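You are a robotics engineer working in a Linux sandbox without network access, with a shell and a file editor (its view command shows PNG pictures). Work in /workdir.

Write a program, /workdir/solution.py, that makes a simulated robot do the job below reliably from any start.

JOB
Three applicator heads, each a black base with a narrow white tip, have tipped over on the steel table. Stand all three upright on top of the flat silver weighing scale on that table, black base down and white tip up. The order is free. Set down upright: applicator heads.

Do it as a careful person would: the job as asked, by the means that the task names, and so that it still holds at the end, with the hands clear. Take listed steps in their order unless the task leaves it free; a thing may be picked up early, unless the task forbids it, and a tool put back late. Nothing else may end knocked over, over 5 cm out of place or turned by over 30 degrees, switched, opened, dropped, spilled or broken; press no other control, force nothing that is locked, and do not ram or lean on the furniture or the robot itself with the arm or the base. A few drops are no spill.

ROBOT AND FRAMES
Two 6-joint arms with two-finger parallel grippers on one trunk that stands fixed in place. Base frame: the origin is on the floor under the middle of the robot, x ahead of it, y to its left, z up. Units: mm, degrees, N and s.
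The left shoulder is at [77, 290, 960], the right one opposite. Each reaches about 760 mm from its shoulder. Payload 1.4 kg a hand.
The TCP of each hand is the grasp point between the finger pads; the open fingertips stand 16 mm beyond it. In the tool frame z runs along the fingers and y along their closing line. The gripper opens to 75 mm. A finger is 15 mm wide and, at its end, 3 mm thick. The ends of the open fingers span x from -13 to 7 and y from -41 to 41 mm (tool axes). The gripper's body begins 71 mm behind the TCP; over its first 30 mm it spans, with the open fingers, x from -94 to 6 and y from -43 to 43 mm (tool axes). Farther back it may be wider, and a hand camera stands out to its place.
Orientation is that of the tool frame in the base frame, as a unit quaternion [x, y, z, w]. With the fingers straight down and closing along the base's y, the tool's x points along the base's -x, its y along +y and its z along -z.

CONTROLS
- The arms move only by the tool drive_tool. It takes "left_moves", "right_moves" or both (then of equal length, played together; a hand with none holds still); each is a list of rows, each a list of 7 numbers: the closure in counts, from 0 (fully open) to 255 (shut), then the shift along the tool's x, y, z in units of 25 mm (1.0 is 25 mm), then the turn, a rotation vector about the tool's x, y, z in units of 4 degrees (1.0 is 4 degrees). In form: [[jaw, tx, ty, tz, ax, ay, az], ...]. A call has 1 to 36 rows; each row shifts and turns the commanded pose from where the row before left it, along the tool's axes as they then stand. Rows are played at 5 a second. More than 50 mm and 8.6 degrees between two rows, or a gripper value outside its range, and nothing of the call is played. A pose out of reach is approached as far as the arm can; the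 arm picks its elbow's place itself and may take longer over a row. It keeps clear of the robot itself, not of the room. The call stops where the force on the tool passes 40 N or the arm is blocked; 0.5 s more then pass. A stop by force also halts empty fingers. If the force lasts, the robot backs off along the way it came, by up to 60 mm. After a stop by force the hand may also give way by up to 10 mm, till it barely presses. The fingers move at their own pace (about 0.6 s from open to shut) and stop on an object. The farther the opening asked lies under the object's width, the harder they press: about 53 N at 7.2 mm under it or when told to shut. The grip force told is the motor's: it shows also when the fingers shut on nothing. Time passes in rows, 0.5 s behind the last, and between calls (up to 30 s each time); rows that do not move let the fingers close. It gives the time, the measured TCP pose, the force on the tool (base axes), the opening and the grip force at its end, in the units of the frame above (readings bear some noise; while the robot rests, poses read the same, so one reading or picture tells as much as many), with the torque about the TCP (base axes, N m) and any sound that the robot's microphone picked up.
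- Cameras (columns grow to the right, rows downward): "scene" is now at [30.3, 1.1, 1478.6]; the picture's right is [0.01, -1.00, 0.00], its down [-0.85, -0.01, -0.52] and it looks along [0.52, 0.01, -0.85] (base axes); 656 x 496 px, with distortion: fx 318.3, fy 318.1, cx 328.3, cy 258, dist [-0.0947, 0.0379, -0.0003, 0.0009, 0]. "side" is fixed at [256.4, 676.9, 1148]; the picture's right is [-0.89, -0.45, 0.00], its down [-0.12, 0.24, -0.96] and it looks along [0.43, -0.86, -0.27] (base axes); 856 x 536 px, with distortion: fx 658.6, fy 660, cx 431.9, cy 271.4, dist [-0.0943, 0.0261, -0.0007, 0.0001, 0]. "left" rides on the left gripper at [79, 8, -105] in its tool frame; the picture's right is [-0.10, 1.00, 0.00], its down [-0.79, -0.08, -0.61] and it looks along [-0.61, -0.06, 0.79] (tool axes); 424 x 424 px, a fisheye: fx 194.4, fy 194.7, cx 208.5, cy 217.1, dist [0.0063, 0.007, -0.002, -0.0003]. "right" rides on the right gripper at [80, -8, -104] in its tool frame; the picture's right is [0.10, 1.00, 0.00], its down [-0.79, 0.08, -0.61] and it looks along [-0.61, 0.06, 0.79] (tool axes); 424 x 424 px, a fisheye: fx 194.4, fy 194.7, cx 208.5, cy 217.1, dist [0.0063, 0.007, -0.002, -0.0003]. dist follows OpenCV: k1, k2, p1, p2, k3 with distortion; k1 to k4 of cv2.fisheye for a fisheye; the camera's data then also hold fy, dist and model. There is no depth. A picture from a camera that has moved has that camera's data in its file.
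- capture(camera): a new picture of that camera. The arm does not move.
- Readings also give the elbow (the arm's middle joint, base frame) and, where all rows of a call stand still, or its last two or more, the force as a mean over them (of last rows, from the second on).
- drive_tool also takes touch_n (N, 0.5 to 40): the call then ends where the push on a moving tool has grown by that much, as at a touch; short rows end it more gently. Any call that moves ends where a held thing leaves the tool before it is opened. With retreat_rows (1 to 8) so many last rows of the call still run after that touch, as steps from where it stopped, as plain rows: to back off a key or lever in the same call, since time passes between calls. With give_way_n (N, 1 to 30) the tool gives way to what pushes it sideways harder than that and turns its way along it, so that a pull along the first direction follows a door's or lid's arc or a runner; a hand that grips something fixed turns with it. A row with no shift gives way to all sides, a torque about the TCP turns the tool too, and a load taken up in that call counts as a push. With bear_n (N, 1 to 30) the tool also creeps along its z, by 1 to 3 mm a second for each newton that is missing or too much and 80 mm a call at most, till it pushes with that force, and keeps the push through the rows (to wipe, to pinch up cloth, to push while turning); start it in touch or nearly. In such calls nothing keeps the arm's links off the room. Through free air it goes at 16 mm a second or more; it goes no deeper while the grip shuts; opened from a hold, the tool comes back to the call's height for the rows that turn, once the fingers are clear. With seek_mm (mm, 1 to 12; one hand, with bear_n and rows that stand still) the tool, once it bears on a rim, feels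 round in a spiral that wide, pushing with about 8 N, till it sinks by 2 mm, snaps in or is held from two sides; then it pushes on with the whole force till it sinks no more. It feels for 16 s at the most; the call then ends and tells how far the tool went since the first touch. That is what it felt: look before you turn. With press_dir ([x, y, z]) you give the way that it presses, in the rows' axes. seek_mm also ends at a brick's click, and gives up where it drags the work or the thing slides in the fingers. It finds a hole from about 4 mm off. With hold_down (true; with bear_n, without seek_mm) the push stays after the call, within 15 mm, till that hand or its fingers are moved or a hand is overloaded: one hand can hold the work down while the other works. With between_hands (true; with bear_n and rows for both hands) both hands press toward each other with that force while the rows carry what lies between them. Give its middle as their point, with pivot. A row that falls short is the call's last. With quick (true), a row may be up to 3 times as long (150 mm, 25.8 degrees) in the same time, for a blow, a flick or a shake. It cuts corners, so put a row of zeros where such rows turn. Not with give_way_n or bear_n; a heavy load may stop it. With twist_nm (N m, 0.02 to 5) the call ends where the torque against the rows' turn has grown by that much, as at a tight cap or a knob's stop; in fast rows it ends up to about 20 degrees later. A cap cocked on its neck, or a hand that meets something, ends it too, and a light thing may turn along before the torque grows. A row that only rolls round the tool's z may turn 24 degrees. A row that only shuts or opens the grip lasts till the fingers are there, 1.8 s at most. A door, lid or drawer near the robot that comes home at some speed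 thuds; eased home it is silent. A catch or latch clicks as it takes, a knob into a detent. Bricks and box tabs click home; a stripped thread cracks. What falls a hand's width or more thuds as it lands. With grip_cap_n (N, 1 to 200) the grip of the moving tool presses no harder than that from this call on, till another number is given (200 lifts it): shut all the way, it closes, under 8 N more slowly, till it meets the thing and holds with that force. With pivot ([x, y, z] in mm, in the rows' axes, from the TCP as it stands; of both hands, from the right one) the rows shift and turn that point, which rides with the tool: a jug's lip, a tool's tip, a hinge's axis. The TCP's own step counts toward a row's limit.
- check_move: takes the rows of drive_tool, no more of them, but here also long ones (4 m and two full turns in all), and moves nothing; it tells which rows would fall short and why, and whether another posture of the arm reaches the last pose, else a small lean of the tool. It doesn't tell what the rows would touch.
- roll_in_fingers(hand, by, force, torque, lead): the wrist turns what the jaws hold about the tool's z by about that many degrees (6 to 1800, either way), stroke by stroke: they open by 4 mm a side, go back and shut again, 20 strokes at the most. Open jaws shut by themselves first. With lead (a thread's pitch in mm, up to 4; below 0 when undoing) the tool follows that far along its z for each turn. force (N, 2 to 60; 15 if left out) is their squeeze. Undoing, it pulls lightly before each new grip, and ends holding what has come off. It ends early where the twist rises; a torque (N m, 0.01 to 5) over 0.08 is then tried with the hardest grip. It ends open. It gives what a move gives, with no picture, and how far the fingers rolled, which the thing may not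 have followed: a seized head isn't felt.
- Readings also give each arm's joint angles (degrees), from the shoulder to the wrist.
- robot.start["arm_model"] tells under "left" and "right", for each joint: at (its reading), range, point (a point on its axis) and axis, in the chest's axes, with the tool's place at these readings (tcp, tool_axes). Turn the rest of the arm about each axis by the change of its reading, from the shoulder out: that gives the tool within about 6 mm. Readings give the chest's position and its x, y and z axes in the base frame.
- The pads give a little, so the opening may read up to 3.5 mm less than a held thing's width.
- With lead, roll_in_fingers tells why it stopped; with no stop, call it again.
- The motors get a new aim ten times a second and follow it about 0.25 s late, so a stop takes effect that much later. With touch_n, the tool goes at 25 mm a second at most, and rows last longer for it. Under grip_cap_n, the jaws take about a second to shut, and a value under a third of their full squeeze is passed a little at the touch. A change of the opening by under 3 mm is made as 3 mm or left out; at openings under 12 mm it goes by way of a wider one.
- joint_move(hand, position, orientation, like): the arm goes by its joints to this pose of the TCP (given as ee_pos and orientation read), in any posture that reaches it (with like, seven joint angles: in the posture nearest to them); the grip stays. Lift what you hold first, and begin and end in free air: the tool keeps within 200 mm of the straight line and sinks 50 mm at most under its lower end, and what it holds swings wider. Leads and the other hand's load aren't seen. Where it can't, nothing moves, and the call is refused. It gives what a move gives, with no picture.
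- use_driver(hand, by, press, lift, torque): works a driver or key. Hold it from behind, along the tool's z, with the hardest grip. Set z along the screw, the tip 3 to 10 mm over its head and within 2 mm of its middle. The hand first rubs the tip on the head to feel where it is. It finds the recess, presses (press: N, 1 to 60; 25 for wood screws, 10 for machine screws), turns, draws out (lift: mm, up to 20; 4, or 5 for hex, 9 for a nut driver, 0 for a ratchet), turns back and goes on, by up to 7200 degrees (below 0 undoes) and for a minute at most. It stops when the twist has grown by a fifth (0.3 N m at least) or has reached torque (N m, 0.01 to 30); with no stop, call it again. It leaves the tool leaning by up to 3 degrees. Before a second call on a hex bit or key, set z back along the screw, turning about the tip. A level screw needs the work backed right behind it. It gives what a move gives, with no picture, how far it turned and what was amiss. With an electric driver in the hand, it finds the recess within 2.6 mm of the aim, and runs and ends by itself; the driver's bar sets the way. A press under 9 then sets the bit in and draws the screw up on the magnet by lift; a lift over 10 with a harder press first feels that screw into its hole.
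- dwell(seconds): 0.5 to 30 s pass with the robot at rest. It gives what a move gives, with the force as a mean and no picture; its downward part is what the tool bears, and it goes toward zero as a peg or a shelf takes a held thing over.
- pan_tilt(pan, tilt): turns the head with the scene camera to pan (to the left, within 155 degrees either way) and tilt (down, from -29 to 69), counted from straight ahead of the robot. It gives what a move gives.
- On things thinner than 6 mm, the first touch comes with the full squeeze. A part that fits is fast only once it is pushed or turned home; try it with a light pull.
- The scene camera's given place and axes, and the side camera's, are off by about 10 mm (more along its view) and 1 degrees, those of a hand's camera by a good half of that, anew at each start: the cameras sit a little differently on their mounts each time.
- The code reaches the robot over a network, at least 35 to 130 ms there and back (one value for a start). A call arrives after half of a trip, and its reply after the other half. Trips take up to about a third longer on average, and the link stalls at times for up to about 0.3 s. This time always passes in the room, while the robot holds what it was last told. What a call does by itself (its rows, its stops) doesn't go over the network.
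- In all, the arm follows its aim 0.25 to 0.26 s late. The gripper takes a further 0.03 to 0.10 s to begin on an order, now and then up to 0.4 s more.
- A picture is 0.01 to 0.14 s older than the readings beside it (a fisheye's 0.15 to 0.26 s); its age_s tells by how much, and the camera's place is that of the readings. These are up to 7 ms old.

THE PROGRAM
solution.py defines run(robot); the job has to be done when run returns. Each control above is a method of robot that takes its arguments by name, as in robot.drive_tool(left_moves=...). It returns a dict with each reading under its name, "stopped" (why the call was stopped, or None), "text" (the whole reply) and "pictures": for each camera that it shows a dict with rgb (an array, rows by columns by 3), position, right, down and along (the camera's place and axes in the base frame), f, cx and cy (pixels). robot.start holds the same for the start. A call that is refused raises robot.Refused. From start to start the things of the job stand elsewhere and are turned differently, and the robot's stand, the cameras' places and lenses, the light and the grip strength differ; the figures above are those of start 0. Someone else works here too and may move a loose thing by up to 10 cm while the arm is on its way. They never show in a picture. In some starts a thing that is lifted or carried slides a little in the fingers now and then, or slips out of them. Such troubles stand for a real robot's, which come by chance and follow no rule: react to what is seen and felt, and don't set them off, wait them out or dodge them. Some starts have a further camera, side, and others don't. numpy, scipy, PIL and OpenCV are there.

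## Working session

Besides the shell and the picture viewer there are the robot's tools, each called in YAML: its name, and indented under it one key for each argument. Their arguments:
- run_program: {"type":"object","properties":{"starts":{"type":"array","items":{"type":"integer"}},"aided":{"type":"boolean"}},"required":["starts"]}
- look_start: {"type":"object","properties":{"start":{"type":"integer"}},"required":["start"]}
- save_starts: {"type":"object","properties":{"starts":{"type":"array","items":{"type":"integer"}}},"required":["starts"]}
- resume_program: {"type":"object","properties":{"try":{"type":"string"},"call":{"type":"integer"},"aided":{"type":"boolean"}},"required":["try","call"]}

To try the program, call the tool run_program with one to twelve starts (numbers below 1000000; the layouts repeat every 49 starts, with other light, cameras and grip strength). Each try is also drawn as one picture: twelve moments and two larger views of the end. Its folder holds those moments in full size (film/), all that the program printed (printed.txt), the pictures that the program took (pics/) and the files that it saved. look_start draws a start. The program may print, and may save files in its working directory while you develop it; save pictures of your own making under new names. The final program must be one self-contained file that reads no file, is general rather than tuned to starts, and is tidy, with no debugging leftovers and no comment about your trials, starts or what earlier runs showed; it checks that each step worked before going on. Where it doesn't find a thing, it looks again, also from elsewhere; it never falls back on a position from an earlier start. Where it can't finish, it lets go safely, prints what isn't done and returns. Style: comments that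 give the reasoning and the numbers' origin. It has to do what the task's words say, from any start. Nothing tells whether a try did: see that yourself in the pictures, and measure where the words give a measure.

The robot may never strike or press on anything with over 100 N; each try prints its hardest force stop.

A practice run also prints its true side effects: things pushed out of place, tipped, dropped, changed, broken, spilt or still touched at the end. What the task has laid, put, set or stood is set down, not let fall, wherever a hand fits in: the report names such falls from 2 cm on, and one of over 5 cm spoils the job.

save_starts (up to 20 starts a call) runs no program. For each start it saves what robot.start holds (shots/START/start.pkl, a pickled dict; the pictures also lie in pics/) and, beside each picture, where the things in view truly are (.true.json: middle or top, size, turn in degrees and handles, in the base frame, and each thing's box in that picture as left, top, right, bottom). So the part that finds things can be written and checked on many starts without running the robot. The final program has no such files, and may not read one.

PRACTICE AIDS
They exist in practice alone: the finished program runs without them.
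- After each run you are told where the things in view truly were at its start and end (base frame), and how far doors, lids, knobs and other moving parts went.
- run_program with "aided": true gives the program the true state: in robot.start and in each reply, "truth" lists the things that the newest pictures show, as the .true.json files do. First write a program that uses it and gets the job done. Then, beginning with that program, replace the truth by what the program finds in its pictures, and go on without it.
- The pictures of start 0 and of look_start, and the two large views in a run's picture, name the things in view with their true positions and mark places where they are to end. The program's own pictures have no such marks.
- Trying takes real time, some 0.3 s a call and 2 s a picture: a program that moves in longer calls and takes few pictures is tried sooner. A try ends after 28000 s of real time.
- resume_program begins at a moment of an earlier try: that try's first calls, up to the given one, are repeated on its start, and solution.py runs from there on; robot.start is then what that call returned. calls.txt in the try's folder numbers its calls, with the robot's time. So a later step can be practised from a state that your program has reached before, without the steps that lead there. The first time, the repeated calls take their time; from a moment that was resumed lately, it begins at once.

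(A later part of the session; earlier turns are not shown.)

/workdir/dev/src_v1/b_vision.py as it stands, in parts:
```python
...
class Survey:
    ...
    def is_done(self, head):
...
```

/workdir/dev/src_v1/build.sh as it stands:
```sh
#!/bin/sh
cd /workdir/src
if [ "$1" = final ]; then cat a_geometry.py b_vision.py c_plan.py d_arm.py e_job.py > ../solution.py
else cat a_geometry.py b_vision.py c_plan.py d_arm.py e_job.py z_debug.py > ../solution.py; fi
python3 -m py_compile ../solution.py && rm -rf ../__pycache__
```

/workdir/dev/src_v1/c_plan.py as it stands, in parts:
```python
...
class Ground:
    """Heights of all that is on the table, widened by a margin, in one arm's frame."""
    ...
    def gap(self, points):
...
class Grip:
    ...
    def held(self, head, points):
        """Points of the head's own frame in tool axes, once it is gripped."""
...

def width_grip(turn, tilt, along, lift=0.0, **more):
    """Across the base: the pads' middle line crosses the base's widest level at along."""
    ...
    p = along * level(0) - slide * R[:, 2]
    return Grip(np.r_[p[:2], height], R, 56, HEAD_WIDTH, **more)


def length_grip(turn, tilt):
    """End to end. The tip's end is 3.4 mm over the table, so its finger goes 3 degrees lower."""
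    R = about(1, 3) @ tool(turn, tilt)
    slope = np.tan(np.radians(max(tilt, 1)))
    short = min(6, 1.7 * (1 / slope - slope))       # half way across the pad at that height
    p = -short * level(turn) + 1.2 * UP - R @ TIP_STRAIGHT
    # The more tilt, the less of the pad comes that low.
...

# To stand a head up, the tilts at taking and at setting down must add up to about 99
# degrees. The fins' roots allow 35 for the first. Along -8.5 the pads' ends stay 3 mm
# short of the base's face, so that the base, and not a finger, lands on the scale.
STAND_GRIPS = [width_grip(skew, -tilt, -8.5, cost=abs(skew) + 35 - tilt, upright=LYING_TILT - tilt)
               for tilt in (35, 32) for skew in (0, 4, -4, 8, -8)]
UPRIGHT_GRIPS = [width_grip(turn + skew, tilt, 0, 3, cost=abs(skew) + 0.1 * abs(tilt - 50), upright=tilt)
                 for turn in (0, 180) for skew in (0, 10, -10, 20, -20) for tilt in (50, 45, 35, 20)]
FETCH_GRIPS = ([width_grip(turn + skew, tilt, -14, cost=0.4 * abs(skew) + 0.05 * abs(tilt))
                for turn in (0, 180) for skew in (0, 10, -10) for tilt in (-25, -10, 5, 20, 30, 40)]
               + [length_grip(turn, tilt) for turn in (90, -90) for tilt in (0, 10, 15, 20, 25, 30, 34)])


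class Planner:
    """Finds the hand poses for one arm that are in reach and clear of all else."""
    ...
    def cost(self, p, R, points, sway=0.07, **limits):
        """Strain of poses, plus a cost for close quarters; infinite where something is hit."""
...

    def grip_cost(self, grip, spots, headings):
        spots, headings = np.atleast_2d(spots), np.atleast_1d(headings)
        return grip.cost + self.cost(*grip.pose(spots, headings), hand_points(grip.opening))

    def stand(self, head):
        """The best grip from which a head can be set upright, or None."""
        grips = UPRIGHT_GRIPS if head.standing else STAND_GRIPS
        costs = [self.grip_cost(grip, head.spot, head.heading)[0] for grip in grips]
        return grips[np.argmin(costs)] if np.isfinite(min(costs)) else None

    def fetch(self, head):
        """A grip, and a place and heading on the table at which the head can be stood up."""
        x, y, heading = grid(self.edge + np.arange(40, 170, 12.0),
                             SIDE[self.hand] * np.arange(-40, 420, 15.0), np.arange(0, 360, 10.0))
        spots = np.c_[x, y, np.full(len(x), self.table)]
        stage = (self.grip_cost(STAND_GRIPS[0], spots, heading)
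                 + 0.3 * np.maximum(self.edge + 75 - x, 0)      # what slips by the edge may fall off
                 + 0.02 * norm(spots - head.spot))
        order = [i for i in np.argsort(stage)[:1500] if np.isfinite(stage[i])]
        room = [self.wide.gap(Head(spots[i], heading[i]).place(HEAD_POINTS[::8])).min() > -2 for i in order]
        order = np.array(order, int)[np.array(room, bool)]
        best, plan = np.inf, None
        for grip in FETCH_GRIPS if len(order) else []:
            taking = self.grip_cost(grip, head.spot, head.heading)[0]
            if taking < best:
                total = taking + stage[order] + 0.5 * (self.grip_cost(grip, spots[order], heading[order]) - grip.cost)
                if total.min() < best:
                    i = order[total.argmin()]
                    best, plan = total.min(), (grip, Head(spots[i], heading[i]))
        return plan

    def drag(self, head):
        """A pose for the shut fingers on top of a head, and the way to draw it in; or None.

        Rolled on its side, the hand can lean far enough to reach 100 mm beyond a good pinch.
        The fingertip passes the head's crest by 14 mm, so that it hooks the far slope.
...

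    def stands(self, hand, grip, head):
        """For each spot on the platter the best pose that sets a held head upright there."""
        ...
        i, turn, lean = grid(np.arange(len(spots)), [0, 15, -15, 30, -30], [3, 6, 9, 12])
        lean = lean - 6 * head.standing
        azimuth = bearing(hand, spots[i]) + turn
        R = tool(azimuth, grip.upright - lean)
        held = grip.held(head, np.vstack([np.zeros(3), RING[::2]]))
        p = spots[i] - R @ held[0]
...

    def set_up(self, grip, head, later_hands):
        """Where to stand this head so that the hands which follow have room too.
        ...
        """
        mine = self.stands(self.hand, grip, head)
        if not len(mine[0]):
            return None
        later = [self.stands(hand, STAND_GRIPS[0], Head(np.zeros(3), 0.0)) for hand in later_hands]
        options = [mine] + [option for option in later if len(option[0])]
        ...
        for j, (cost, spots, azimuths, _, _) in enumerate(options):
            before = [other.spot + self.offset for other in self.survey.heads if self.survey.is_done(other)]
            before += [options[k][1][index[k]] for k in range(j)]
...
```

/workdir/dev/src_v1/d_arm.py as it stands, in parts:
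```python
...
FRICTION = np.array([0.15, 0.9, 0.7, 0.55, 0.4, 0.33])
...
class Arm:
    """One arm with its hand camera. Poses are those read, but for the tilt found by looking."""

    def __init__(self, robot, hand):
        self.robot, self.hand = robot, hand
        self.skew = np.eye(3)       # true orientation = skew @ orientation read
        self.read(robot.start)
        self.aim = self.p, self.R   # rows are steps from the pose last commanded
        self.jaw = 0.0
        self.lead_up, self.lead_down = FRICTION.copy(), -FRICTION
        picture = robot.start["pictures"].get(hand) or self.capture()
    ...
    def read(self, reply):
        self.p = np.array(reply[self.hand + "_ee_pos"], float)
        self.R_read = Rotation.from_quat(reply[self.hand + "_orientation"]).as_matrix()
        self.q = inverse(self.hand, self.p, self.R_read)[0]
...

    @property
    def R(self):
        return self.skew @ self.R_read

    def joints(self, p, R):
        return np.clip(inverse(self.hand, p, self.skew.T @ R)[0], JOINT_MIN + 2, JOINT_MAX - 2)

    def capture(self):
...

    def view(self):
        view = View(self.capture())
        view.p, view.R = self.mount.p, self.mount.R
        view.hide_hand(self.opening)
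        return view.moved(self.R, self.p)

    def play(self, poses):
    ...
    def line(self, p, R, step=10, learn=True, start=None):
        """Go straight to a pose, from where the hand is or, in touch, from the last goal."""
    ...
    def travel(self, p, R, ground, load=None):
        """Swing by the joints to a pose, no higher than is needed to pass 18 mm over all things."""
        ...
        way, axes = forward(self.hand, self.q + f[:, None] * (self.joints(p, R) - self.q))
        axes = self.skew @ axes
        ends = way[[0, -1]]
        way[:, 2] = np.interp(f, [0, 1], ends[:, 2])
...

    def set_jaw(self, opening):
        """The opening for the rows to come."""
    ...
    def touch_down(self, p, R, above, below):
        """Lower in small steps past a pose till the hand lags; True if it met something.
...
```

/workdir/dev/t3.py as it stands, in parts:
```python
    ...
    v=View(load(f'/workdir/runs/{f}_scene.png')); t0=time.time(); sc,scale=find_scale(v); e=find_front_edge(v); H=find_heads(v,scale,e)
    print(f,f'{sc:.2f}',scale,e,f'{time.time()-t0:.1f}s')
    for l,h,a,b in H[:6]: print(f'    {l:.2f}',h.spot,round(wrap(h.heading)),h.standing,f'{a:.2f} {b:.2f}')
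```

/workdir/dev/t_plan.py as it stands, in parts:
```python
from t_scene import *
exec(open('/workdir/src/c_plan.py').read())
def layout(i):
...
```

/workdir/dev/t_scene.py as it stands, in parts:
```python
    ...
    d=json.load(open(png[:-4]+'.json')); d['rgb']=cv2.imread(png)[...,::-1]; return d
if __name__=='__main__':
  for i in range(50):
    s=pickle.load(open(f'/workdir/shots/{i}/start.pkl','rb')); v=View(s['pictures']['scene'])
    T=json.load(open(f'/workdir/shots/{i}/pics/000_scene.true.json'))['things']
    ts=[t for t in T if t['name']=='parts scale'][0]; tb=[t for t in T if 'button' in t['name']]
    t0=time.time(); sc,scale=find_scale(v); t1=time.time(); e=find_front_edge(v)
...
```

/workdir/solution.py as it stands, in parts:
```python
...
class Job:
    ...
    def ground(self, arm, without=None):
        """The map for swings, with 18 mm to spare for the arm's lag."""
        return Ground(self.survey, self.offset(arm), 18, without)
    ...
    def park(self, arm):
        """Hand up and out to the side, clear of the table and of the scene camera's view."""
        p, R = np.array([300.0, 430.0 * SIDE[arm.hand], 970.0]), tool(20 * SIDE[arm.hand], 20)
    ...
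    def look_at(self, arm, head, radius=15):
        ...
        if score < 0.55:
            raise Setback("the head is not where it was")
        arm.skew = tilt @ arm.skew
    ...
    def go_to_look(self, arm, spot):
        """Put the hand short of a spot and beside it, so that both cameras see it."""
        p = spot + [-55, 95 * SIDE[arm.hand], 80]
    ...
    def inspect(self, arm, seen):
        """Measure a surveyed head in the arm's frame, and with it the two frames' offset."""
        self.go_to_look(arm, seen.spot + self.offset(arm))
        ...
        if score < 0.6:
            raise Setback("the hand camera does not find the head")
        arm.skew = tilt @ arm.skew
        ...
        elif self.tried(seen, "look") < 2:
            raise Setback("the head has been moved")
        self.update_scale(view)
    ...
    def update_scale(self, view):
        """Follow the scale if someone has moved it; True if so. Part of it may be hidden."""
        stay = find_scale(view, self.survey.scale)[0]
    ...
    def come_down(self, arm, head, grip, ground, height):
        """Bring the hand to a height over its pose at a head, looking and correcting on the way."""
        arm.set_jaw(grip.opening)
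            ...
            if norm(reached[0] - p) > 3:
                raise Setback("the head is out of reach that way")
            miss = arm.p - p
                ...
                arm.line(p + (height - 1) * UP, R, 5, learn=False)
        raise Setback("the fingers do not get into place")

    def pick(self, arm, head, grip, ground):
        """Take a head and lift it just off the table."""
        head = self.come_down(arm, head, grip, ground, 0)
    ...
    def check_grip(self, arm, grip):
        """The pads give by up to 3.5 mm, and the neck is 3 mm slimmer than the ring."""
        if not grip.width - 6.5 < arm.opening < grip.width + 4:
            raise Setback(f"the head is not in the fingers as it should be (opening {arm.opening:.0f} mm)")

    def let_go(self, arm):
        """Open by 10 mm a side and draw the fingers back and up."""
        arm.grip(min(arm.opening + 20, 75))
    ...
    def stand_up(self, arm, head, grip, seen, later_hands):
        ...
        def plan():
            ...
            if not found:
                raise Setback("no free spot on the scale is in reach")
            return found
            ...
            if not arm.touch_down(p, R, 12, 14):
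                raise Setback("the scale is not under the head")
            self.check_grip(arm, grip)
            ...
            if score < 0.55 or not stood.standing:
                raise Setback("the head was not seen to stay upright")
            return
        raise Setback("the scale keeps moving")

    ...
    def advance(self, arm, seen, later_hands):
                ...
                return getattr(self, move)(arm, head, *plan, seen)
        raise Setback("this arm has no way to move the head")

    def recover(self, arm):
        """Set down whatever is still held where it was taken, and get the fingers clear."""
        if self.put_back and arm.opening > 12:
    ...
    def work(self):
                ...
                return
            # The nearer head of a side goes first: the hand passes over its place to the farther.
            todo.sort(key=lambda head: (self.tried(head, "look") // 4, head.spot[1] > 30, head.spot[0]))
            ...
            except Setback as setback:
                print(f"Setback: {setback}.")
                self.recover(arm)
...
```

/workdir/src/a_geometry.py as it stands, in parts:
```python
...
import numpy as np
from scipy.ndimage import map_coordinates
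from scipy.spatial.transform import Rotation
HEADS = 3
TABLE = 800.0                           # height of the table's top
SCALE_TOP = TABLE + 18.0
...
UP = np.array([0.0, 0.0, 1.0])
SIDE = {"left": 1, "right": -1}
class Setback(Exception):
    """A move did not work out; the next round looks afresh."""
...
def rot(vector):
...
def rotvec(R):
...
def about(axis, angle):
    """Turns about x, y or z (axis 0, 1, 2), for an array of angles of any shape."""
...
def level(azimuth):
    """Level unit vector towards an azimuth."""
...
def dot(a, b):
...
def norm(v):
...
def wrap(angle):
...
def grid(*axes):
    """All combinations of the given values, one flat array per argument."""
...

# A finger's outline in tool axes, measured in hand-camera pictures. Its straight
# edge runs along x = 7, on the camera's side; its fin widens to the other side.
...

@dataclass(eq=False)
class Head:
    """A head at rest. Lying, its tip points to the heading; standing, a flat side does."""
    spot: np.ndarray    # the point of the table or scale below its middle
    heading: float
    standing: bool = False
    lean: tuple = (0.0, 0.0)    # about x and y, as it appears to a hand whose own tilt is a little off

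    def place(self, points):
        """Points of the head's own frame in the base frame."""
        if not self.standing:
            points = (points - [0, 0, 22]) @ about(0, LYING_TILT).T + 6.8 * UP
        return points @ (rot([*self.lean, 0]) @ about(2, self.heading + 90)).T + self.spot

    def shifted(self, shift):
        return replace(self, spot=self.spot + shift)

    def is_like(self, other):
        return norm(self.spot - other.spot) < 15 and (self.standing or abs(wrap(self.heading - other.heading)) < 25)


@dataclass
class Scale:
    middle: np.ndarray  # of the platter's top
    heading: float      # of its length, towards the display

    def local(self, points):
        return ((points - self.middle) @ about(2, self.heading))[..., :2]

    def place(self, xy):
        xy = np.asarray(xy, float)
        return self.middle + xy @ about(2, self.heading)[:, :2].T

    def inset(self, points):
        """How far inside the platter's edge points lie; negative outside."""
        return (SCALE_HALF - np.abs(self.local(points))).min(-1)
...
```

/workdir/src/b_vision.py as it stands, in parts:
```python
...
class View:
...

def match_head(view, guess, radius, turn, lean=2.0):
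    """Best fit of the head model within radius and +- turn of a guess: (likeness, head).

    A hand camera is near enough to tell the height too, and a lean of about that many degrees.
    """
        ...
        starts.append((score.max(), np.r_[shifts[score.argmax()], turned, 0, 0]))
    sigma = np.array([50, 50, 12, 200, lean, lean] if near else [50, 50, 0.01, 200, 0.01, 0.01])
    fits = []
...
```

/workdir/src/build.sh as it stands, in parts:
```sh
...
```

```bash
cd /workdir/src; python3 - <<'EOF'
def sub(fn, old, new):
    s=open(fn).read(); assert s.count(old)==1, (fn, old, s.count(old)); open(fn,'w').write(s.replace(old,new))
g='a_geometry.py'
sub(g,'''    lean: tuple = (0.0, 0.0)    # about x and y, as it appears to a hand whose own tilt is a little off
''','''    lean: tuple = (0.0, 0.0)    # pitch and roll, as seen by a hand whose own tilt is a little off
''')
sub(g,'''(rot([*self.lean, 0]) @ about(2, self.heading + 90)).T''','''(about(2, self.heading + 90) @ rot([*self.lean, 0])).T''')
v='b_vision.py'
sub(v,'def match_head(view, guess, radius, turn, lean=2.0):','def match_head(view, guess, radius, turn, pitch=2.0):')
sub(v,'A hand camera is near enough to tell the height too, and a lean of about that many degrees.','A hand camera is near enough to tell the height too, and a pitch of about that many degrees.')
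sub(v,'[50, 50, 12, 200, lean, lean]','[50, 50, 12, 200, pitch, 1]')

p='c_plan.py'
s=open(p).read()
a=s.index('@dataclass\nclass Grip'); b=s.index('def width_grip')
s=s[:a]+'''@dataclass
class Grip:
    """A pose of the hand at a head, in level axes that have x along the head's heading."""
    p: np.ndarray
    R: np.ndarray
    opening: float
    width: float = 0.0      # what the fingers close on
    cost: float = 0.0

    def pose(self, head):
        turn = about(2, head.heading)
        return head.spot + turn @ self.p, turn @ self.R

    def load(self, head):
        return Load(head, *self.pose(head))


@dataclass
class Load:
    """A head in the fingers, as it lay before a hand at this pose."""
    head: Head
    p: np.ndarray
    R: np.ndarray

    def points(self, points=HEAD_POINTS[::8]):
        """Points of the head's own frame in tool axes."""
        return (self.head.place(points) - self.p) @ self.R

    def upright(self):
        """The tool's tilt at which the head stands plumb."""
        axis = self.points(UP) - self.points(0 * UP)
        return np.degrees(np.arctan2(-axis[0], -axis[2]))


'''+s[b:]
open(p,'w').write(s)
sub(p,'''def width_grip(turn, tilt, along, lift=0.0, **more):''','''def width_grip(turn, tilt, along, cost, lift=0.0):''')
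sub(p,'''R, 56, HEAD_WIDTH, **more)''','''R, 56, HEAD_WIDTH, cost)''')
sub(p,'''its finger goes 3 degrees lower."""
    R = about(1, 3)''','''its finger goes 5 degrees lower."""
    R = about(1, 5)''')
sub(p,'''level(turn) + 1.2 * UP''','''level(turn) + 2.2 * UP''')
s=open(p).read()
a=s.index('# To stand a head up, the tilts'); b=s.index('class Planner')
s=s[:a]+'''# To stand a head up, the tilts at taking and at setting down must add up to about 99
# degrees. The fins' roots allow 35 for the first. Along -9.5 the pads' ends stay 2 mm
# short of the base's face, so that the base, and not a finger, lands on the scale.
STAND_GRIPS = [width_grip(skew, -tilt, -9.5, abs(skew) + 35 - tilt)
               for tilt in (35, 32) for skew in (0, 4, -4, 8, -8)]
UPRIGHT_GRIPS = [width_grip(turn + skew, tilt, 0, abs(skew) + 0.1 * abs(tilt - 50), lift=3)
                 for turn in (0, 180) for skew in (0, 10, -10, 20, -20) for tilt in (50, 45, 35, 20)]
FETCH_GRIPS = ([width_grip(turn + skew, tilt, -14, 0.4 * abs(skew) + 0.05 * abs(tilt))
                for turn in (0, 180) for skew in (0, 10, -10) for tilt in (-25, -10, 5, 20, 30, 40)]
               + [length_grip(turn, tilt) for turn in (90, -90) for tilt in (0, 10, 15, 20, 25, 30, 34)])


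'''+s[b:]
a=s.index('    def grip_cost'); b=s.index('    def drag')
s=s[:a]+'''    def grip_cost(self, grip, spots, headings):
        heads = Head(np.atleast_2d(spots), np.atleast_1d(headings))
        return grip.cost + self.cost(*grip.pose(heads), hand_points(grip.opening))

    def stand(self, head):
        """The best grip from which a head can be set upright, or None."""
        grips = UPRIGHT_GRIPS if head.standing else STAND_GRIPS
        costs = [self.grip_cost(grip, head.spot, head.heading)[0] for grip in grips]
        return (grips[np.argmin(costs)],) if np.isfinite(min(costs)) else None

    def fetch(self, head):
        """A grip, and another place and heading on the table at which the head can be stood up."""
        axes = self.edge + np.arange(40, 170, 12.0), SIDE[self.hand] * np.arange(-40, 420, 15.0), np.arange(0, 360, 10.0)
        x, y, heading = grid(*axes)
        spots = np.c_[x, y, np.full(len(x), self.table)]
        stage = self.grip_cost(STAND_GRIPS[0], spots, heading).reshape([len(axis) for axis in axes])
        # A head lands up to a grid step off its goal, so the neighbours should do as well.
        stage = (stage + 10 * maximum_filter(np.isinf(stage), 3, mode=("nearest", "nearest", "wrap"))).ravel()
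        stage += 0.3 * np.maximum(self.edge + 75 - x, 0)        # what slips by the edge may fall off
        stage += 0.02 * norm(spots - head.spot)
        stage[(norm(spots - head.spot) < 30) & (np.abs(wrap(heading - head.heading)) < 40)] = np.inf
        order = [i for i in np.argsort(stage)[:1500] if np.isfinite(stage[i])]
        room = [self.wide.gap(Head(spots[i], heading[i]).place(HEAD_POINTS[::8])).min() > -2 for i in order]
        order = np.array(order, int)[np.array(room, bool)]
        best, plan = np.inf, None
        for grip in FETCH_GRIPS if len(order) else []:
            taking = self.grip_cost(grip, head.spot, head.heading)[0]
            if taking < best:
                total = taking + stage[order] + 0.5 * (self.grip_cost(grip, spots[order], heading[order]) - grip.cost)
                if total.min() < best:
                    i = order[total.argmin()]
                    best, plan = total.min(), (grip, Head(spots[i], heading[i]))
        return plan

'''+s[b:]
open(p,'w').write(s)
sub(g,'from scipy.ndimage import map_coordinates','from scipy.ndimage import map_coordinates, maximum_filter')
sub(p,'def stands(self, hand, grip, head):','def stands(self, hand, load):')
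sub(p,'lean = lean - 6 * head.standing','lean = lean - 6 * load.head.standing')
sub(p,'R = tool(azimuth, grip.upright - lean)','R = tool(azimuth, load.upright() - lean)')
sub(p,'held = grip.held(head, np.vstack([np.zeros(3), RING[::2]]))','held = load.points(np.vstack([np.zeros(3), RING[::2]]))')
sub(p,'def set_up(self, grip, head, later_hands):','def set_up(self, load, later_hands):')
sub(p,'mine = self.stands(self.hand, grip, head)','mine = self.stands(self.hand, load)')
sub(p,'self.stands(hand, STAND_GRIPS[0], Head(np.zeros(3), 0.0))','self.stands(hand, STAND_GRIPS[0].load(Head(np.zeros(3), 0.0)))')
sub(p,'for other in self.survey.heads if self.survey.is_done(other)]','for other in self.survey.done]')

d='d_arm.py'
sub(d,'''"""One arm with its hand camera. Poses are those read, but for the tilt found by looking."""''','''"""One arm with its hand camera. Poses are those read; what it sees is placed by them too."""''')
sub(d,'''        self.skew = np.eye(3)       # true orientation = skew @ orientation read
''','')
sub(d,'''        self.jaw = 0.0
''','''        self.aim_known = True
        self.jaw = 0.0
''')
sub(d,'''    @property
    def R(self):
        return self.skew @ self.R_read

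''','')
s=open(d).read().replace('self.R_read','self.R').replace('self.skew.T @ R','R').replace('''        axes = self.skew @ axes
''',''); open(d,'w').write(s)
sub(d,'''    def view(self):
        view = View(self.capture())
        view.p, view.R = self.mount.p, self.mount.R
        view.hide_hand(self.opening)
        return view.moved(self.R, self.p)
''','''    def tool_view(self):
        """A new picture, in tool axes."""
        view = View(self.capture())
        view.p, view.R = self.mount.p, self.mount.R
        view.hide_hand(self.opening)
        return view

    def view(self):
        return self.tool_view().moved(self.R, self.p)
''')
sub(d,'''                self.aim = self.p, self.R
                raise''','''                self.aim, self.aim_known = (self.p, self.R), False
                raise''')
sub(d,'''    def set_jaw(self''','''    def reset_aim(self):
        """A stop leaves the commanded pose unknown; a joint move, in free air, sets it anew."""
        p, R = self.p + 5 * UP, self.R
        self.read(self.robot.joint_move(hand=self.hand, position=p.tolist(),
                                        orientation=Rotation.from_matrix(R).as_quat().tolist()))
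        self.aim, self.aim_known = (p, R), True
        self.lead_up, self.lead_down = FRICTION.copy(), -FRICTION

    def set_jaw(self''')
EOF
cat > e_job.py <<'EOF'
# ------------------------------------------------------------------- the job

MOVES = ("stand", "fetch", "drag")      # from the one that takes a head farthest


class Job:
    def __init__(self, robot):
        self.robot = robot
        self.arms = {hand: Arm(robot, hand) for hand in SIDE}
        self.offsets = {}       # for each arm: where it finds a thing, less where the scene camera does
        self.gaze = None
        self.survey = None
        self.stood = []         # (spot, leeway) of heads that a hand camera has seen standing
        self.attempts = []      # (head, hand, move); one that worked left the head lying otherwise
        self.put_back = None    # the hand's pose where it took what it holds

    def offset(self, hand):
        return self.offsets.get(hand, next(iter(self.offsets.values()), np.zeros(3)))

    def planner(self, hand, seen):
        return Planner(hand, self.survey, self.offset(hand), seen)

    def ground(self, arm, without=None):
        """The map for swings, with 18 mm to spare for the arm's lag."""
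        return Ground(self.survey, self.offset(arm.hand), 18, without)

    def tried(self, head, hand, move):
        return sum(head.is_like(before) and (hand, move) == (by, made) for before, by, made in self.attempts)

    # Looking

    def scene_view(self, gaze=None):
        if gaze and gaze != self.gaze:
            self.robot.pan_tilt(pan=gaze[0], tilt=gaze[1])
            self.gaze = gaze
        return View(self.robot.capture(camera="scene")["pictures"]["scene"])

    def park(self, arm):
        """Hand up and out to the side, clear of the table and of the scene camera's view."""
        p, R = np.array([300.0, 430.0 * SIDE[arm.hand], 970.0]), tool(20 * SIDE[arm.hand], 20)
        arm.set_jaw(0)      # shut fingers hide the least from the hand camera
        if self.survey:
            arm.travel(p, R, self.ground(arm))
        else:
            arm.line(p, R, 40)
        if not arm.aim_known:
            arm.reset_aim()

    def take_survey(self):
        """Find scale and heads. Where one is missing, look again with the head turned, then with the hands."""
        surveys = []
        for gaze in ((0, 48), (15, 52), (-15, 44), (0, 48)):
            view = self.scene_view(gaze)
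            score, scale = find_scale(view)
            if score > 0.66:        # in clear view it scores over 0.8, and other places under 0.6
                edge = find_front_edge(view)
                heads = find_heads(view, scale, edge)
                surveys.append((Survey(scale, edge, find_clutter(view, scale, edge, heads), heads, []), view))
                if len(heads) == HEADS:
                    break
        if not surveys:
            raise Setback("the scale is not in view")
        self.survey, view = surveys[-1]
        for arm in self.arms.values():
            if len(self.survey.heads) < HEADS:
                self.search(arm)
        self.confirm(view)

    def search(self, arm):
        """Add to the survey the heads that a hand camera finds from above the table's front."""
        survey = self.survey
        p = np.array([survey.edge, 200.0 * SIDE[arm.hand], TABLE + 170])
        arm.travel(p, tool(bearing(arm.hand, p), 5), self.ground(arm))
        view = arm.view().moved(np.eye(3), -self.offset(arm.hand))
        self.park(arm)
        for head in find_heads(view, survey.scale, survey.edge):
            if len(survey.heads) < HEADS and all(norm(head.spot - other.spot) > 45 for other in survey.heads):
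                survey.heads.append(head)

    def confirm(self, view):
        """Mark as done the heads that were seen standing and have not stirred since.

        From afar, a head that lies with its tip away looks much like one that stands.
        """
        survey = self.survey
        for spot, leeway in self.stood:
            near = min(survey.heads, key=lambda head: norm(head.spot - spot), default=None)
            if near and near not in survey.done and norm(near.spot - spot) < leeway + 15:
                score, head = match_head(view, Head(np.r_[near.spot[:2], SCALE_TOP], 0.0, standing=True), 18, 90)
                if score > 0.7 and norm(head.spot - spot) < leeway and survey.on_platter(head):
                    survey.heads[survey.heads.index(near)] = head
                    survey.done.append(head)
        self.stood = [(head.spot, 4) for head in survey.done]

    def note_standing(self, arm, head, seen):
        """Enter a head that stands on the platter in the survey; a hand's view of it is good to 25 mm."""
        head = head.shifted(-self.offset(arm.hand))
        head.spot[2] = SCALE_TOP
        self.survey.heads[self.survey.heads.index(seen)] = head
        self.stood.append((head.spot, 25))

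    def go_to_look(self, arm, spot):
        """Put the hand short of a spot and beside it, so that both cameras see it."""
        p = spot + [-55, 85 * SIDE[arm.hand], 80]
        poses = [tool(bearing(arm.hand, p), tilt) for tilt in range(20, 56, 5)]
        R = next((R for R in poses if inverse(arm.hand, p, R)[1] < 495), poses[-1])
        arm.travel(p, R, self.ground(arm))

    def inspect(self, arm, seen):
        """Measure a surveyed head in the arm's frame, and with it the two frames' offset."""
        spot = seen.spot + self.offset(arm.hand)
        self.go_to_look(arm, spot)
        score, head = identify_head(arm.view(), spot, 24 if arm.hand in self.offsets else 48)
        if score < 0.6:
            raise Setback("the hand camera does not find the head")
        # The offset holds only if nobody has moved the head since the survey.
        view = self.scene_view()
        if match_head(view, seen, 6, 0)[0] > 0.7:
            if head.standing == seen.standing:
                self.offsets[arm.hand] = head.spot - seen.spot
        elif self.tried(seen, arm.hand, "look") < 2:
            raise Setback("the head has been moved")
        self.update_scale(view)
        return head

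    def update_scale(self, view):
        """Follow the scale if someone has moved it; True if so. Part of it may be hidden."""
        stay = find_scale(view, self.survey.scale)[0]
        score, scale = find_scale(view)
        moved = score > max(stay + 0.08, 0.6)
        if moved:
            self.survey.scale = scale
        return moved

    # Moves

    def come_down(self, arm, head, grip, ground, height):
        """Bring the hand to a height over its pose at a head, looking and correcting on the way."""
        arm.set_jaw(grip.opening)
        p, R = grip.pose(head)
        arm.travel(p + 50 * UP, R, ground)
        for attempt in range(7):
            score, head = match_head(arm.view(), head, 15 if attempt else 24, 15)
            if score < 0.55:
                raise Setback("the head is not where it was")
            p, R = grip.pose(head)
            if norm(forward(arm.hand, arm.joints(p, R))[0] - p) > 3:
                raise Setback("the head is out of reach that way")
            miss = arm.p - p
            # Shutting centres the head along the closing line; across it the pads are narrow.
            across = np.cross(R[:, 1], UP)
            off = max(abs(dot(miss, across)) / 2.5, abs(dot(miss, np.cross(across, UP))) / 4) / (1 + attempt / 8)
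            # A hand that is tilted a little more than it reads meets the table some millimetres early.
            if off < 1 and miss[2] < height + 3 + attempt:
                return head
            if miss[2] < 12:        # fingertips on the table would stick: hop
                arm.line(arm.p + 10 * UP, R)
            if miss[2] > 35 or off > 2:
                arm.line(p + max(22, height) * UP, R)
            else:
                arm.line(p + (height + 7) * UP, R)
                arm.line(p + (height - 2) * UP, R, 5, learn=False)
        raise Setback("the fingers do not get into place")

    def pick(self, arm, head, grip, ground):
        """Take a head and lift it just off the table."""
        head = self.come_down(arm, head, grip, ground, 0)
        arm.grip(0)
        self.put_back = arm.p, arm.R
        self.check_grip(arm, grip)
        load = Load(head, arm.p, arm.R)
        arm.line(arm.p + 18 * UP, arm.R)
        self.check_grip(arm, grip)
        return load

    def check_grip(self, arm, grip):
        """The pads give by up to 3.5 mm, and the neck is 3 mm slimmer than the ring."""
        if not grip.width - 6.5 < arm.opening < grip.width + 4:
            raise Setback(f"the head is not in the fingers as it should be (opening {arm.opening:.0f} mm)")

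    def look_at_load(self, arm, load):
        """Measure a head in the fingers, where it may have slid or tipped."""
        score, head = match_head(arm.tool_view().moved(load.R, load.p), load.head, 9, 0, pitch=10)
        return load

    def let_go(self, arm):
        """Open by 10 mm a side and draw the fingers back and up."""
        arm.grip(min(arm.opening + 20, 75))
        self.put_back = None
        arm.line(arm.p + 45 * UP - 30 * arm.R[:, 2], arm.R, 14)

    def stand(self, arm, seen, head, grip):
        later_hands = [self.hands_for(other)[0] for other in self.to_do() if other is not seen]

        def plan(load):
            found = self.planner(arm.hand, seen).set_up(load, later_hands)
            if not found:
                raise Setback("no free spot on the scale is in reach")
            return found

        plan(grip.load(head))
        load = self.pick(arm, head, grip, self.ground(arm, seen))
        load = self.look_at_load(arm, load)
        self.update_scale(self.scene_view())
        for _ in range(3):
            spot, azimuth, p, R = plan(load)
            arm.travel(p + 24 * UP - 35 * level(azimuth), R, self.ground(arm, seen), load.points())
            self.check_grip(arm, grip)
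            if self.update_scale(self.scene_view()):
                continue
            arm.line(p + 24 * UP, R)
            load = self.look_at_load(arm, load)
            if not arm.touch_down(p, R, 14, 20):
                raise Setback("the scale is not under the head")
            self.check_grip(arm, grip)
            self.let_go(arm)
            score, stood = identify_head(arm.view(), spot, 21)
            if score < 0.55 or not stood.standing:
                raise Setback("the head was not seen to stay upright")
            return self.note_standing(arm, stood, seen)
        raise Setback("the scale keeps moving")

    def fetch(self, arm, seen, head, grip, goal):
        ground = self.ground(arm, seen)
        load = self.pick(arm, head, grip, ground)
        p, R = grip.pose(goal.shifted(load.head.spot - head.spot))     # the close look is the better one
        arm.travel(p + 20 * UP, R, ground, load.points())
        self.check_grip(arm, grip)
        if not arm.touch_down(p, R, 8, 24):
            raise Setback("the table is not under the head")
        self.let_go(arm)

    def drag(self, arm, seen, head, grip, way):
        p, R = grip.pose(self.come_down(arm, head, grip, self.ground(arm, seen), 20))
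        pressed = p - 15 * UP       # about 5 N; and if the finger misses, it just meets the table
        arm.line(pressed, R, 6, learn=False)
        arm.line(pressed + way, R, 9, learn=False, start=pressed)
        arm.line(p + way + 45 * UP, R, 14, start=pressed + way)

    def advance(self, arm, seen):
        """Look at a head and make the best move; one that has failed twice here comes last."""
        self.attempts.append((seen, arm.hand, "look"))
        head = self.inspect(arm, seen)
        if head.standing and self.survey.on_platter(head.shifted(-self.offset(arm.hand))):
            return self.note_standing(arm, head, seen)
        planner = self.planner(arm.hand, seen)
        for move in sorted(MOVES, key=lambda move: self.tried(seen, arm.hand, move) // 2):
            self.attempts.append((seen, arm.hand, move))
            plan = getattr(planner, move)(head)
            if plan:
                return getattr(self, move)(arm, seen, head, *plan)
        raise Setback("this arm has no way to move the head")

    def recover(self, arm):
        """Set down whatever is still held where it was taken, and get the fingers clear."""
        put_back, self.put_back = self.put_back, None
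        if put_back and arm.opening > 8:
            p, R = put_back
            if norm(arm.p - p) > 3:
                if norm(arm.p - p) > 25:
                    arm.travel(p + 28 * UP, R, self.ground(arm), np.array([[0, 0, 25.0]]))
                arm.touch_down(p, R, 20, 24)
            self.let_go(arm)
        else:
            arm.line(arm.p + 35 * UP, arm.R)

    # What to do next

    def hands_for(self, head):
        """Both hands, that of the head's side first."""
        return ("left", "right") if head.spot[1] > 30 else ("right", "left")

    def to_do(self):
        """The nearer head of a side goes first: the hand passes over its place to the farther."""
        return sorted((head for head in self.survey.heads if head not in self.survey.done),
                      key=lambda head: (self.hands_for(head)[0] == "left", head.spot[0]))

    def choose(self):
        """The next head and the arm that has the best move for it, or None if all has been tried."""
        for patience in (2, 4):
            for head in self.to_do():
                hands = [hand for hand in self.hands_for(head) if self.tried(head, hand, "look") < 2 * patience]
                planners = [self.planner(hand, head) for hand in hands]
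                for move in MOVES:
                    for planner in planners:
                        if (self.tried(head, planner.hand, move) < patience
                                and getattr(planner, move)(head.shifted(planner.offset))):
                            return self.arms[planner.hand], head
                # Seen from close by, there may be a way after all, or nothing left to do.
                if hands and self.tried(head, hands[0], "look") < patience / 2:
                    return self.arms[hands[0]], head
        return None

    def safely(self, action, *arguments):
        """Carry out an action; False if it did not work out."""
        try:
            action(*arguments)
            return True
        except (Setback, self.robot.Refused) as setback:
            print(f"Setback: {setback}.")
            return False

    def work(self):
        for arm in self.arms.values():
            self.safely(self.park, arm)
        for _ in range(40):     # three moves a head are the most that a smooth run needs
            choice = self.safely(self.take_survey) and self.choose()
            if not choice:
                return
            arm, head = choice
            if not self.safely(self.advance, arm, head):
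                self.safely(self.recover, arm) or self.safely(self.let_go, arm)
            self.safely(self.park, arm) or self.safely(self.park, arm)
        self.safely(self.take_survey)


def run(robot):
    job = Job(robot)
    job.work()
    done = len(job.survey.done) if job.survey else 0
    if done == HEADS:
        print("All three heads stand upright on the scale.")
    else:
        print(f"Not done: {HEADS - done} of the {HEADS} heads could not be stood upright on the scale.")
EOF
python3 - <<'EOF'
def sub(fn, old, new):
    s=open(fn).read(); assert s.count(old)==1, (fn, old, s.count(old)); open(fn,'w').write(s.replace(old,new))
p='/workdir/src/c_plan.py'
sub(p,'''        axes = self.edge + np.arange(40, 170, 12.0), SIDE[self.hand] * np.arange(-40, 420, 15.0), np.arange(0, 360, 10.0)
''','''        if head.standing:
            return None
        axes = self.edge + np.arange(40, 170, 12.0), SIDE[self.hand] * np.arange(-40, 420, 15.0), np.arange(0, 360, 10.0)
''')
EOF
cat > z_debug.py <<'EOF'


# ---- development logging
import pickle as _pk, time as _time
np.set_printoptions(precision=1, suppress=True, linewidth=220)
_S = dict(t=0, truth=None, snaps=[], n=0, setbacks=0)
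_MAX_SETBACKS = 4
def _truth():
    return [(t['centre'], t['yaw'], t['tilt']) for t in _S['truth'] or [] if t['name'] == 'applicator head']
class _Robot:
    def __init__(s, robot): s._r = robot; s.start = robot.start; s.Refused = robot.Refused
    def __getattr__(s, name):
        f = getattr(s._r, name)
        def call(**kw):
            r = f(**kw); _S['n'] += 1
            _S['t'] = r.get('t', _S['t'])
            if r.get('pictures'): _S['truth'] = r.get('truth')
            if r.get('stopped') or name == 'joint_move': print('   STOP', r['text'][:600])
            _S['last'] = r
            return r
        return call
def _log(*a): print(f"[{_S['n']:3d} {_S['t']:5.0f}]", *a)
def _h(h): return f"{h.spot} h{wrap(h.heading):.0f}{' STANDING' if h.standing else ''}"
def _wrap(owner, name, after=None, before=None):
    f = getattr(owner, name) if owner else globals()[name]
    def g(*a, **k):
        if before: before(*a, **k)
        r = f(*a, **k)
        if after: after(r, *a, **k)
        return r
    setattr(owner, name, g) if owner else globals().__setitem__(name, g)
def _moved(r, s, p, R, *a, **k):
    _log('     err', s.p - p, rotvec(s.R @ R.T), 'at', s.p, f'D{inverse(s.hand, s.p, s.R)[1]:.0f} w{s.opening:.1f}', 'F', np.array(_S['last'][s.hand + '_contact_force']))
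_wrap(Arm, 'line', _moved); _wrap(Arm, 'travel', _moved)
_wrap(Arm, 'grip', lambda r, s, w: _log('   grip', round(w), '->', s.opening))
_wrap(Arm, 'touch_down', lambda r, s, p, *a: _log('   touch', r, s.p - p))
def _view(r, s):
    _S['snaps'].append(dict(n=_S['n'], hand=s.hand, p=s.p, R=s.R, w=s.opening, mount=(s.mount.p, s.mount.R), truth=_S['truth'], fits=[]))
_wrap(Arm, 'tool_view', _view)
def _fit(r, view, guess, *a, **k):
    if view.fisheye:
        h = r[1]
        _S['snaps'][-1]['fits'].append(dict(score=r[0], head=(h.spot, h.heading, h.standing, h.lean), guess=(guess.spot, guess.heading, guess.standing), cam=(view.p, view.R)))
        _pk.dump(_S['snaps'], open('snaps.pkl', 'wb'))
        _log(f'   fit {r[0]:.2f}', _h(h), 'd', h.spot - guess.spot, 'lean', np.array(h.lean), _truth() or '')
_wrap(None, 'match_head', _fit)
_wrap(None, 'find_scale', lambda r, view, near=None: _log(f"   scale{' near' if near else ''} {r[0]:.2f}", r[1].middle[:2], f'{wrap(r[1].heading):.0f}'))
_wrap(Job, 'take_survey', lambda r, s: s.survey and _log('SURVEY edge', s.survey.edge, [_h(h) + ' DONE' * (h in s.survey.done) for h in s.survey.heads], _truth() or ''))
_wrap(Job, 'inspect', lambda r, s, arm, seen: _log('  inspected', arm.hand, _h(r), 'offset', s.offset(arm.hand)))
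def _g(g): return f"w{g.width} tilt{np.degrees(np.arccos(-g.R[2, 2])):.0f} cost{g.cost:.0f}"
_wrap(Job, 'stand', before=lambda s, arm, seen, h, g: _log('STAND', arm.hand, _g(g)))
_wrap(Job, 'fetch', before=lambda s, arm, seen, h, g, goal: _log('FETCH', arm.hand, _g(g), '->', _h(goal)))
_wrap(Job, 'drag', before=lambda s, arm, seen, h, g, way: _log('DRAG', arm.hand, _g(g), way))
_wrap(Job, 'come_down', lambda r, s, arm, h, g, *a: _log('  in place, miss', (arm.p - g.pose(r)[0]) @ about(2, r.heading)))
_wrap(Planner, 'set_up', lambda r, s, load, *a: r and _log('  spot', r[0], f'az{r[1]:.0f} tilt{np.degrees(np.arccos(-r[3][2, 2])):.0f} of {load.upright():.0f} inset{s.survey.scale.inset(r[0] - s.offset):.0f}'))
def _count(*a): _S['setbacks'] += 1
_wrap(Job, 'recover', before=_count)
_choose = Job.choose
Job.choose = lambda s: _choose(s) if _S['setbacks'] < _MAX_SETBACKS else None
_run = run
def run(robot):
    _run(_Robot(robot))
    _log('end')
EOF
grep -n "def drag" -A32 c_plan.py | head -40
```

```text
159:    def drag(self, head):
160-        """A pose for the shut fingers on top of a head, and the way to draw it in; or None.
161-
162-        Rolled on its side, the hand can lean far enough to reach 100 mm beyond a good pinch.
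163-        The fingertip passes the head's crest by 14 mm, so that it hooks the far slope.
164-        """
165-        turn, tilt, roll, veer, end = grid(np.arange(-60, 61, 10), [42, 48, 54, 57, 60], [85, -85],
166-                                           [-24, -12, 0, 12, 24], max(self.edge + 60, 565) + np.array([-12, 0, 25]))
167-        azimuth = bearing(self.hand, head.spot) + turn
168-        back = -level(azimuth + veer)
169-        length = np.minimum((head.spot[0] - end) / np.maximum(-back[:, 0], 0.3), 200)
170-        way = length[:, None] * back
171-        R = tool(azimuth, tilt, roll)
172-        p = head.spot - 5 * level(head.heading) + 14 * level(azimuth) + 13 * UP - R @ [0, 0, 16]
173-        cost = (0.4 * tilt + 0.25 * np.abs(veer) + 0.05 * np.abs(wrap(2 * (azimuth - head.heading + 90)))
174-                + 0.03 * length + 0.1 * np.abs(head.spot[0] + way[:, 0] - max(self.edge + 60, 565))
175-                + 3 * (dot(R[..., 0], level(head.heading)) > 0))     # the straight edge belongs at the base
176-        cost[length < 25] = np.inf
177-        outline, hand_cost = head.place(HEAD_POINTS[::8]), np.zeros(len(cost))
178-        for f in np.linspace(0, 1, 7):
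179-            ok = np.isfinite(cost + hand_cost)
180-            # Were the fingertip to slide off, it would come down 10 mm lower.
181-            here = self.cost(p[ok] + f * way[ok] - 10 * UP, R[ok], hand_points(0), span_limit=508)
182-            blocked = (self.tight.gap(outline + f * way[ok, None]).min(1) < -2) & (f > 0)
183-            hand_cost[ok] = np.maximum(hand_cost[ok], np.where(blocked, np.inf, here))
184-        # Fingers must fit round it afterwards.
185-        halo = head.spot + 32 * level(np.arange(0, 360, 30))
186-        cost += hand_cost + 10 * (self.wide.gap(halo + way[:, None]).min(1) < -2)
187-        i, undo = cost.argmin(), about(2, -head.heading)
188-        return (Grip(undo @ (p[i] - head.spot), undo @ R[i], 0), way[i]) if np.isfinite(cost[i]) else None
189-
190-    def stands(self, hand, load):
191-        """For each spot on the platter the best pose that sets a held head upright there."""
```

```bash
cd /workdir/src; python3 - <<'EOF'
def sub(fn, old, new):
    s=open(fn).read(); assert s.count(old)==1, (fn, old, s.count(old)); open(fn,'w').write(s.replace(old,new))
p='c_plan.py'
sub(p,'''        way = length[:, None] * back
''','''        inset, start = self.survey.scale.inset, head.spot - self.offset
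        if inset(start) > 0:        # a head that has toppled on the platter stays on it
            steps = np.arange(0, 200, 5.0)[:, None]
            length = np.minimum(length, (steps * (inset(start + steps[..., None] * back) > 28)).max(0))
        way = length[:, None] * back
''')
EOF
./build.sh; cd ../dev; cat > t_plan.py <<'EOF'
from t_scene import *
for f in 'c_plan d_arm e_job'.split(): exec(open(f'/workdir/src/{f}.py').read())
def layout(i):
    T=json.load(open(f'/workdir/shots/{i}/pics/000_scene.true.json'))['things']
    ts=[t for t in T if t['name']=='parts scale'][0]
    hs=sorted([t['centre'] for t in T if t['name']=='applicator head'])
    dx,dy=hs[0][0]-600,hs[0][1]+132
    cl=(MAP_POINTS[...,0]>552+dx)&(MAP_POINTS[...,1]<-250+dy)
    return Survey(Scale(np.r_[ts['centre'][:2],818.],ts['yaw']-90),486+dx,cl,[Head(np.r_[h[:2],800.],-90.) for h in hs],[])
def desc(hand,p,R):
    q,D=inverse(hand,p,R); return f"tilt{np.degrees(np.arccos(-R[2,2])):.0f} D{D:.0f} roll{q[5]:.0f}"
class A:
    def __init__(s,h): s.hand=h
def solve(S,out=print):
    J=Job.__new__(Job); J.arms={h:A(h) for h in SIDE}; J.offsets={}; J.survey=S; J.attempts=[]; seq=''
    for rnd in range(16):
        c=J.choose()
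        if not c: break
        hand,h=c[0].hand,c[1]; P=J.planner(hand,h); k=S.heads.index(h); J.attempts.append((h,hand,'look'))
        for move in sorted(MOVES,key=lambda m:J.tried(h,hand,m)//2):
            J.attempts.append((h,hand,move)); plan=getattr(P,move)(h)
            if plan: break
        if not plan: out('   NO PLAN',hand,h); seq+='?'; continue
        g=plan[0]; seq+=move[0] if hand=='right' else move[0].upper()
        if move=='stand':
            r=P.set_up(g.load(h),[J.hands_for(x)[0] for x in J.to_do() if x is not h])
            if r is None: out('   NO SPOT'); seq+='!'; continue
            out('  ',hand,'stand',h.spot[:2],g.cost,desc(hand,*g.pose(h)),'->',r[0][:2],f'az{r[1]:.0f} inset{S.scale.inset(r[0]):.0f}',desc(hand,r[2],r[3])); S.heads[k]=Head(r[0],r[1],True); S.done.append(S.heads[k])
        elif move=='fetch':
            t=plan[1]; out('  ',hand,'fetch',h.spot[:2],g.width,desc(hand,*g.pose(h)),'->',t.spot[:2],wrap(t.heading),desc(hand,*g.pose(t))); S.heads[k]=t
        else:
            v=plan[1]; out('  ',hand,'drag',h.spot[:2],desc(hand,*g.pose(h)),v[:2]); S.heads[k]=h.shifted(v)
    return len(S.done),seq
if __name__=='__main__':
  for i in (map(int,sys.argv[1:]) if sys.argv[1:] else range(49)):
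    S=layout(i); t0=time.time(); r=solve(S,print if sys.argv[1:] else lambda *a:None); print('==',i,S.scale.middle[:2],S.scale.heading,r,f'{time.time()-t0:.1f}s')
EOF
python3 t_plan.py 0 1 14; python3 t_plan.py
```

```text
   right stand [ 600. -132.] 11 tilt32 D496 roll105 -> [636.3  12. ] az58 inset60 tilt58 D474 roll-21
   right drag [ 700. -132.] tilt48 D465 roll90 [-135.   -11.1]
   right fetch [ 565.  -143.1] 30.6 tilt25 D488 roll97 -> [ 562. -200.] 120.0 tilt25 D469 roll-98
   right stand [ 562. -200.] 0 tilt35 D464 roll-95 -> [578.3  -6.2] az15 inset50 tilt61 D386 roll10
   left fetch [630. 188.] 43.7 tilt34 D473 roll9 -> [550. 275.] -110.0 tilt34 D376 roll-17
   left stand [550. 275.] 0 tilt35 D450 roll-92 -> [548.7  60.3] az-26 inset50 tilt61 D328 roll0
== 0 [613.  34.] 8.0 (3, 'sdfsFS') 1.5s
   right fetch [ 650. -182.] 43.7 tilt34 D485 roll12 -> [ 576. -170.] -100.0 tilt34 D419 roll24
   right stand [ 576. -170.] 3 tilt32 D469 roll103 -> [680.    4.3] az26 inset60 tilt55 D496 roll-0
   right drag [ 750. -182.] tilt57 D477 roll90 [-166.     0.9]
   right stand [ 584.  -181.1] 7 tilt32 D494 roll94 -> [664.2 -66. ] az21 inset50 tilt55 D453 roll0
   left drag [680. 138.] tilt42 D469 roll-82 [-84.   21.9]
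   left fetch [596.  159.9] 43.7 tilt30 D466 roll13 -> [612. 260.] -120.0 tilt30 D456 roll-26
   left stand [612. 260.] 0 tilt35 D481 roll-105 -> [620.4  -7.8] az-14 inset50 tilt61 D430 roll9
== 1 [689. -19.] -159.0 (3, 'fsdsDFS') 1.4s
   right drag [650. -82.] tilt42 D453 roll91 [-54.   -9.8]
   right fetch [596.  -91.8] 43.7 tilt30 D476 roll21 -> [576. -65.] -90.0 tilt30 D469 roll24
   right stand [576. -65.] 0 tilt35 D498 roll104 -> [654.6  72.9] az17 inset60 tilt58 D501 roll10
   right drag [750. -82.] tilt60 D494 roll96 [-154.     6.6]
   right fetch [596.  -75.4] 43.7 tilt34 D466 roll23 -> [576. -50.] -90.0 tilt34 D460 roll25
   right stand [576. -50.] 0 tilt35 D500 roll106 -> [597.9  44.7] az33 inset40 tilt61 D422 roll0
   left drag [680. 238.] tilt42 D464 roll-73 [-84.   -6.3]
   left fetch [596.  231.7] 43.7 tilt25 D470 roll7 -> [600. 320.] -110.0 tilt25 D462 roll-22
   left stand [600. 320.] 0 tilt35 D480 roll-100 -> [606.6 126.7] az-18 inset50 tilt61 D357 roll0
== 14 [661.  99.] 8.0 (3, 'dfsdfsDFS') 2.0s
== 0 [613.  34.] 8.0 (3, 'sdfsFS') 1.3s
== 1 [689. -19.] -159.0 (3, 'fsdsDFS') 1.3s
== 2 [646.  55.] -183.0 (3, 'sdfsFS') 1.2s
== 3 [594.   3.] 1.0 (3, 'sdfsFS') 1.2s
== 4 [669.  -4.] -3.0 (3, 'sdsFS') 1.0s
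== 5 [574.  85.] -1.0 (3, 'sdsFS') 1.0s
== 6 [587.  84.] -164.0 (3, 'sdsFS') 0.9s
== 7 [644.  77.] -174.0 (3, 'sdsFS') 0.9s
== 8 [695. -20.] -16.0 (3, 'fsdsDFS') 1.4s
== 9 [619.  44.] -189.0 (3, 'sdfsFS') 1.4s
== 10 [568.  86.] 4.0 (3, 'sdsFS') 1.2s
== 11 [634.  75.] 11.0 (3, 'sdsFS') 1.0s
== 12 [713.  31.] -82.0 (3, 'fsdfsDFS') 1.5s
== 13 [624. 105.] -182.0 (3, 'sdsFS') 1.0s
== 14 [661.  99.] 8.0 (3, 'dfsdfsDFS') 1.8s
== 15 [649. -21.] -84.0 (3, 'sdsFS') 1.0s
== 16 [610.  31.] -165.0 (3, 'sdfsFS') 1.1s
== 17 [595.  20.] -267.0 (3, 'sdfsFS') 1.2s
== 18 [666. -29.] 90.0 (3, 'sdsFS') 0.9s
== 19 [594.  -3.] -174.0 (3, 'sdsFS') 1.0s
== 20 [630. -17.] -200.0 (3, 'sdsFS') 1.0s
== 21 [648.  36.] -198.0 (3, 'sdfsFS') 1.2s
== 22 [633. -23.] -13.0 (3, 'fsdsDFS') 1.6s
== 23 [644. -12.] 6.0 (3, 'sdsFS') 1.2s
== 24 [639.  28.] -98.0 (3, 'sdfsFS') 1.4s
== 25 [663. -22.] -175.0 (3, 'sdsFS') 1.0s
== 26 [580.  30.] -168.0 (3, 'sdfsFS') 1.4s
== 27 [649. -36.] -188.0 (3, 'sdsFS') 1.0s
== 28 [621.  87.] -6.0 (3, 'sdsFS') 0.9s
== 29 [591.  42.] 11.0 (3, 'sdfsFS') 1.2s
== 30 [582. 115.] 1.0 (3, 'sdsDFS') 1.6s
== 31 [598.  36.] -3.0 (3, 'sdfsFS') 1.2s
== 32 [628.  66.] -177.0 (3, 'sdsFS') 0.9s
== 33 [641.  90.] -91.0 (3, 'sdsDFS') 1.7s
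== 34 [657.  40.] -191.0 (3, 'sdfsFS') 1.2s
== 35 [623.  23.] -94.0 (3, 'sdfsFS') 1.2s
== 36 [587.  22.] 16.0 (3, 'sdfsFS') 1.4s
== 37 [575.   4.] 5.0 (3, 'sdfsFS') 1.4s
== 38 [670.  15.] -7.0 (3, 'sdfsFS') 1.3s
== 39 [577.  45.] -8.0 (3, 'sdfsFS') 1.4s
== 40 [586. -49.] -180.0 (3, 'sdsFS') 1.2s
== 41 [590.  34.] 10.0 (3, 'sdfsFS') 1.3s
== 42 [632.  75.] -96.0 (3, 'ddfsdfsDFS') 2.0s
== 43 [637.  88.] -17.0 (3, 'sdsFS') 1.0s
== 44 [597.  26.] -160.0 (3, 'sdfsFS') 1.2s
== 45 [588.  49.] -183.0 (3, 'sdfsFS') 1.2s
== 46 [604.  69.] -6.0 (3, 'sdsFS') 1.0s
== 47 [632. -28.] -194.0 (3, 'fsdsDFS') 1.4s
== 48 [657.  32.] 2.0 (3, 'sdfsFS') 1.1s
```

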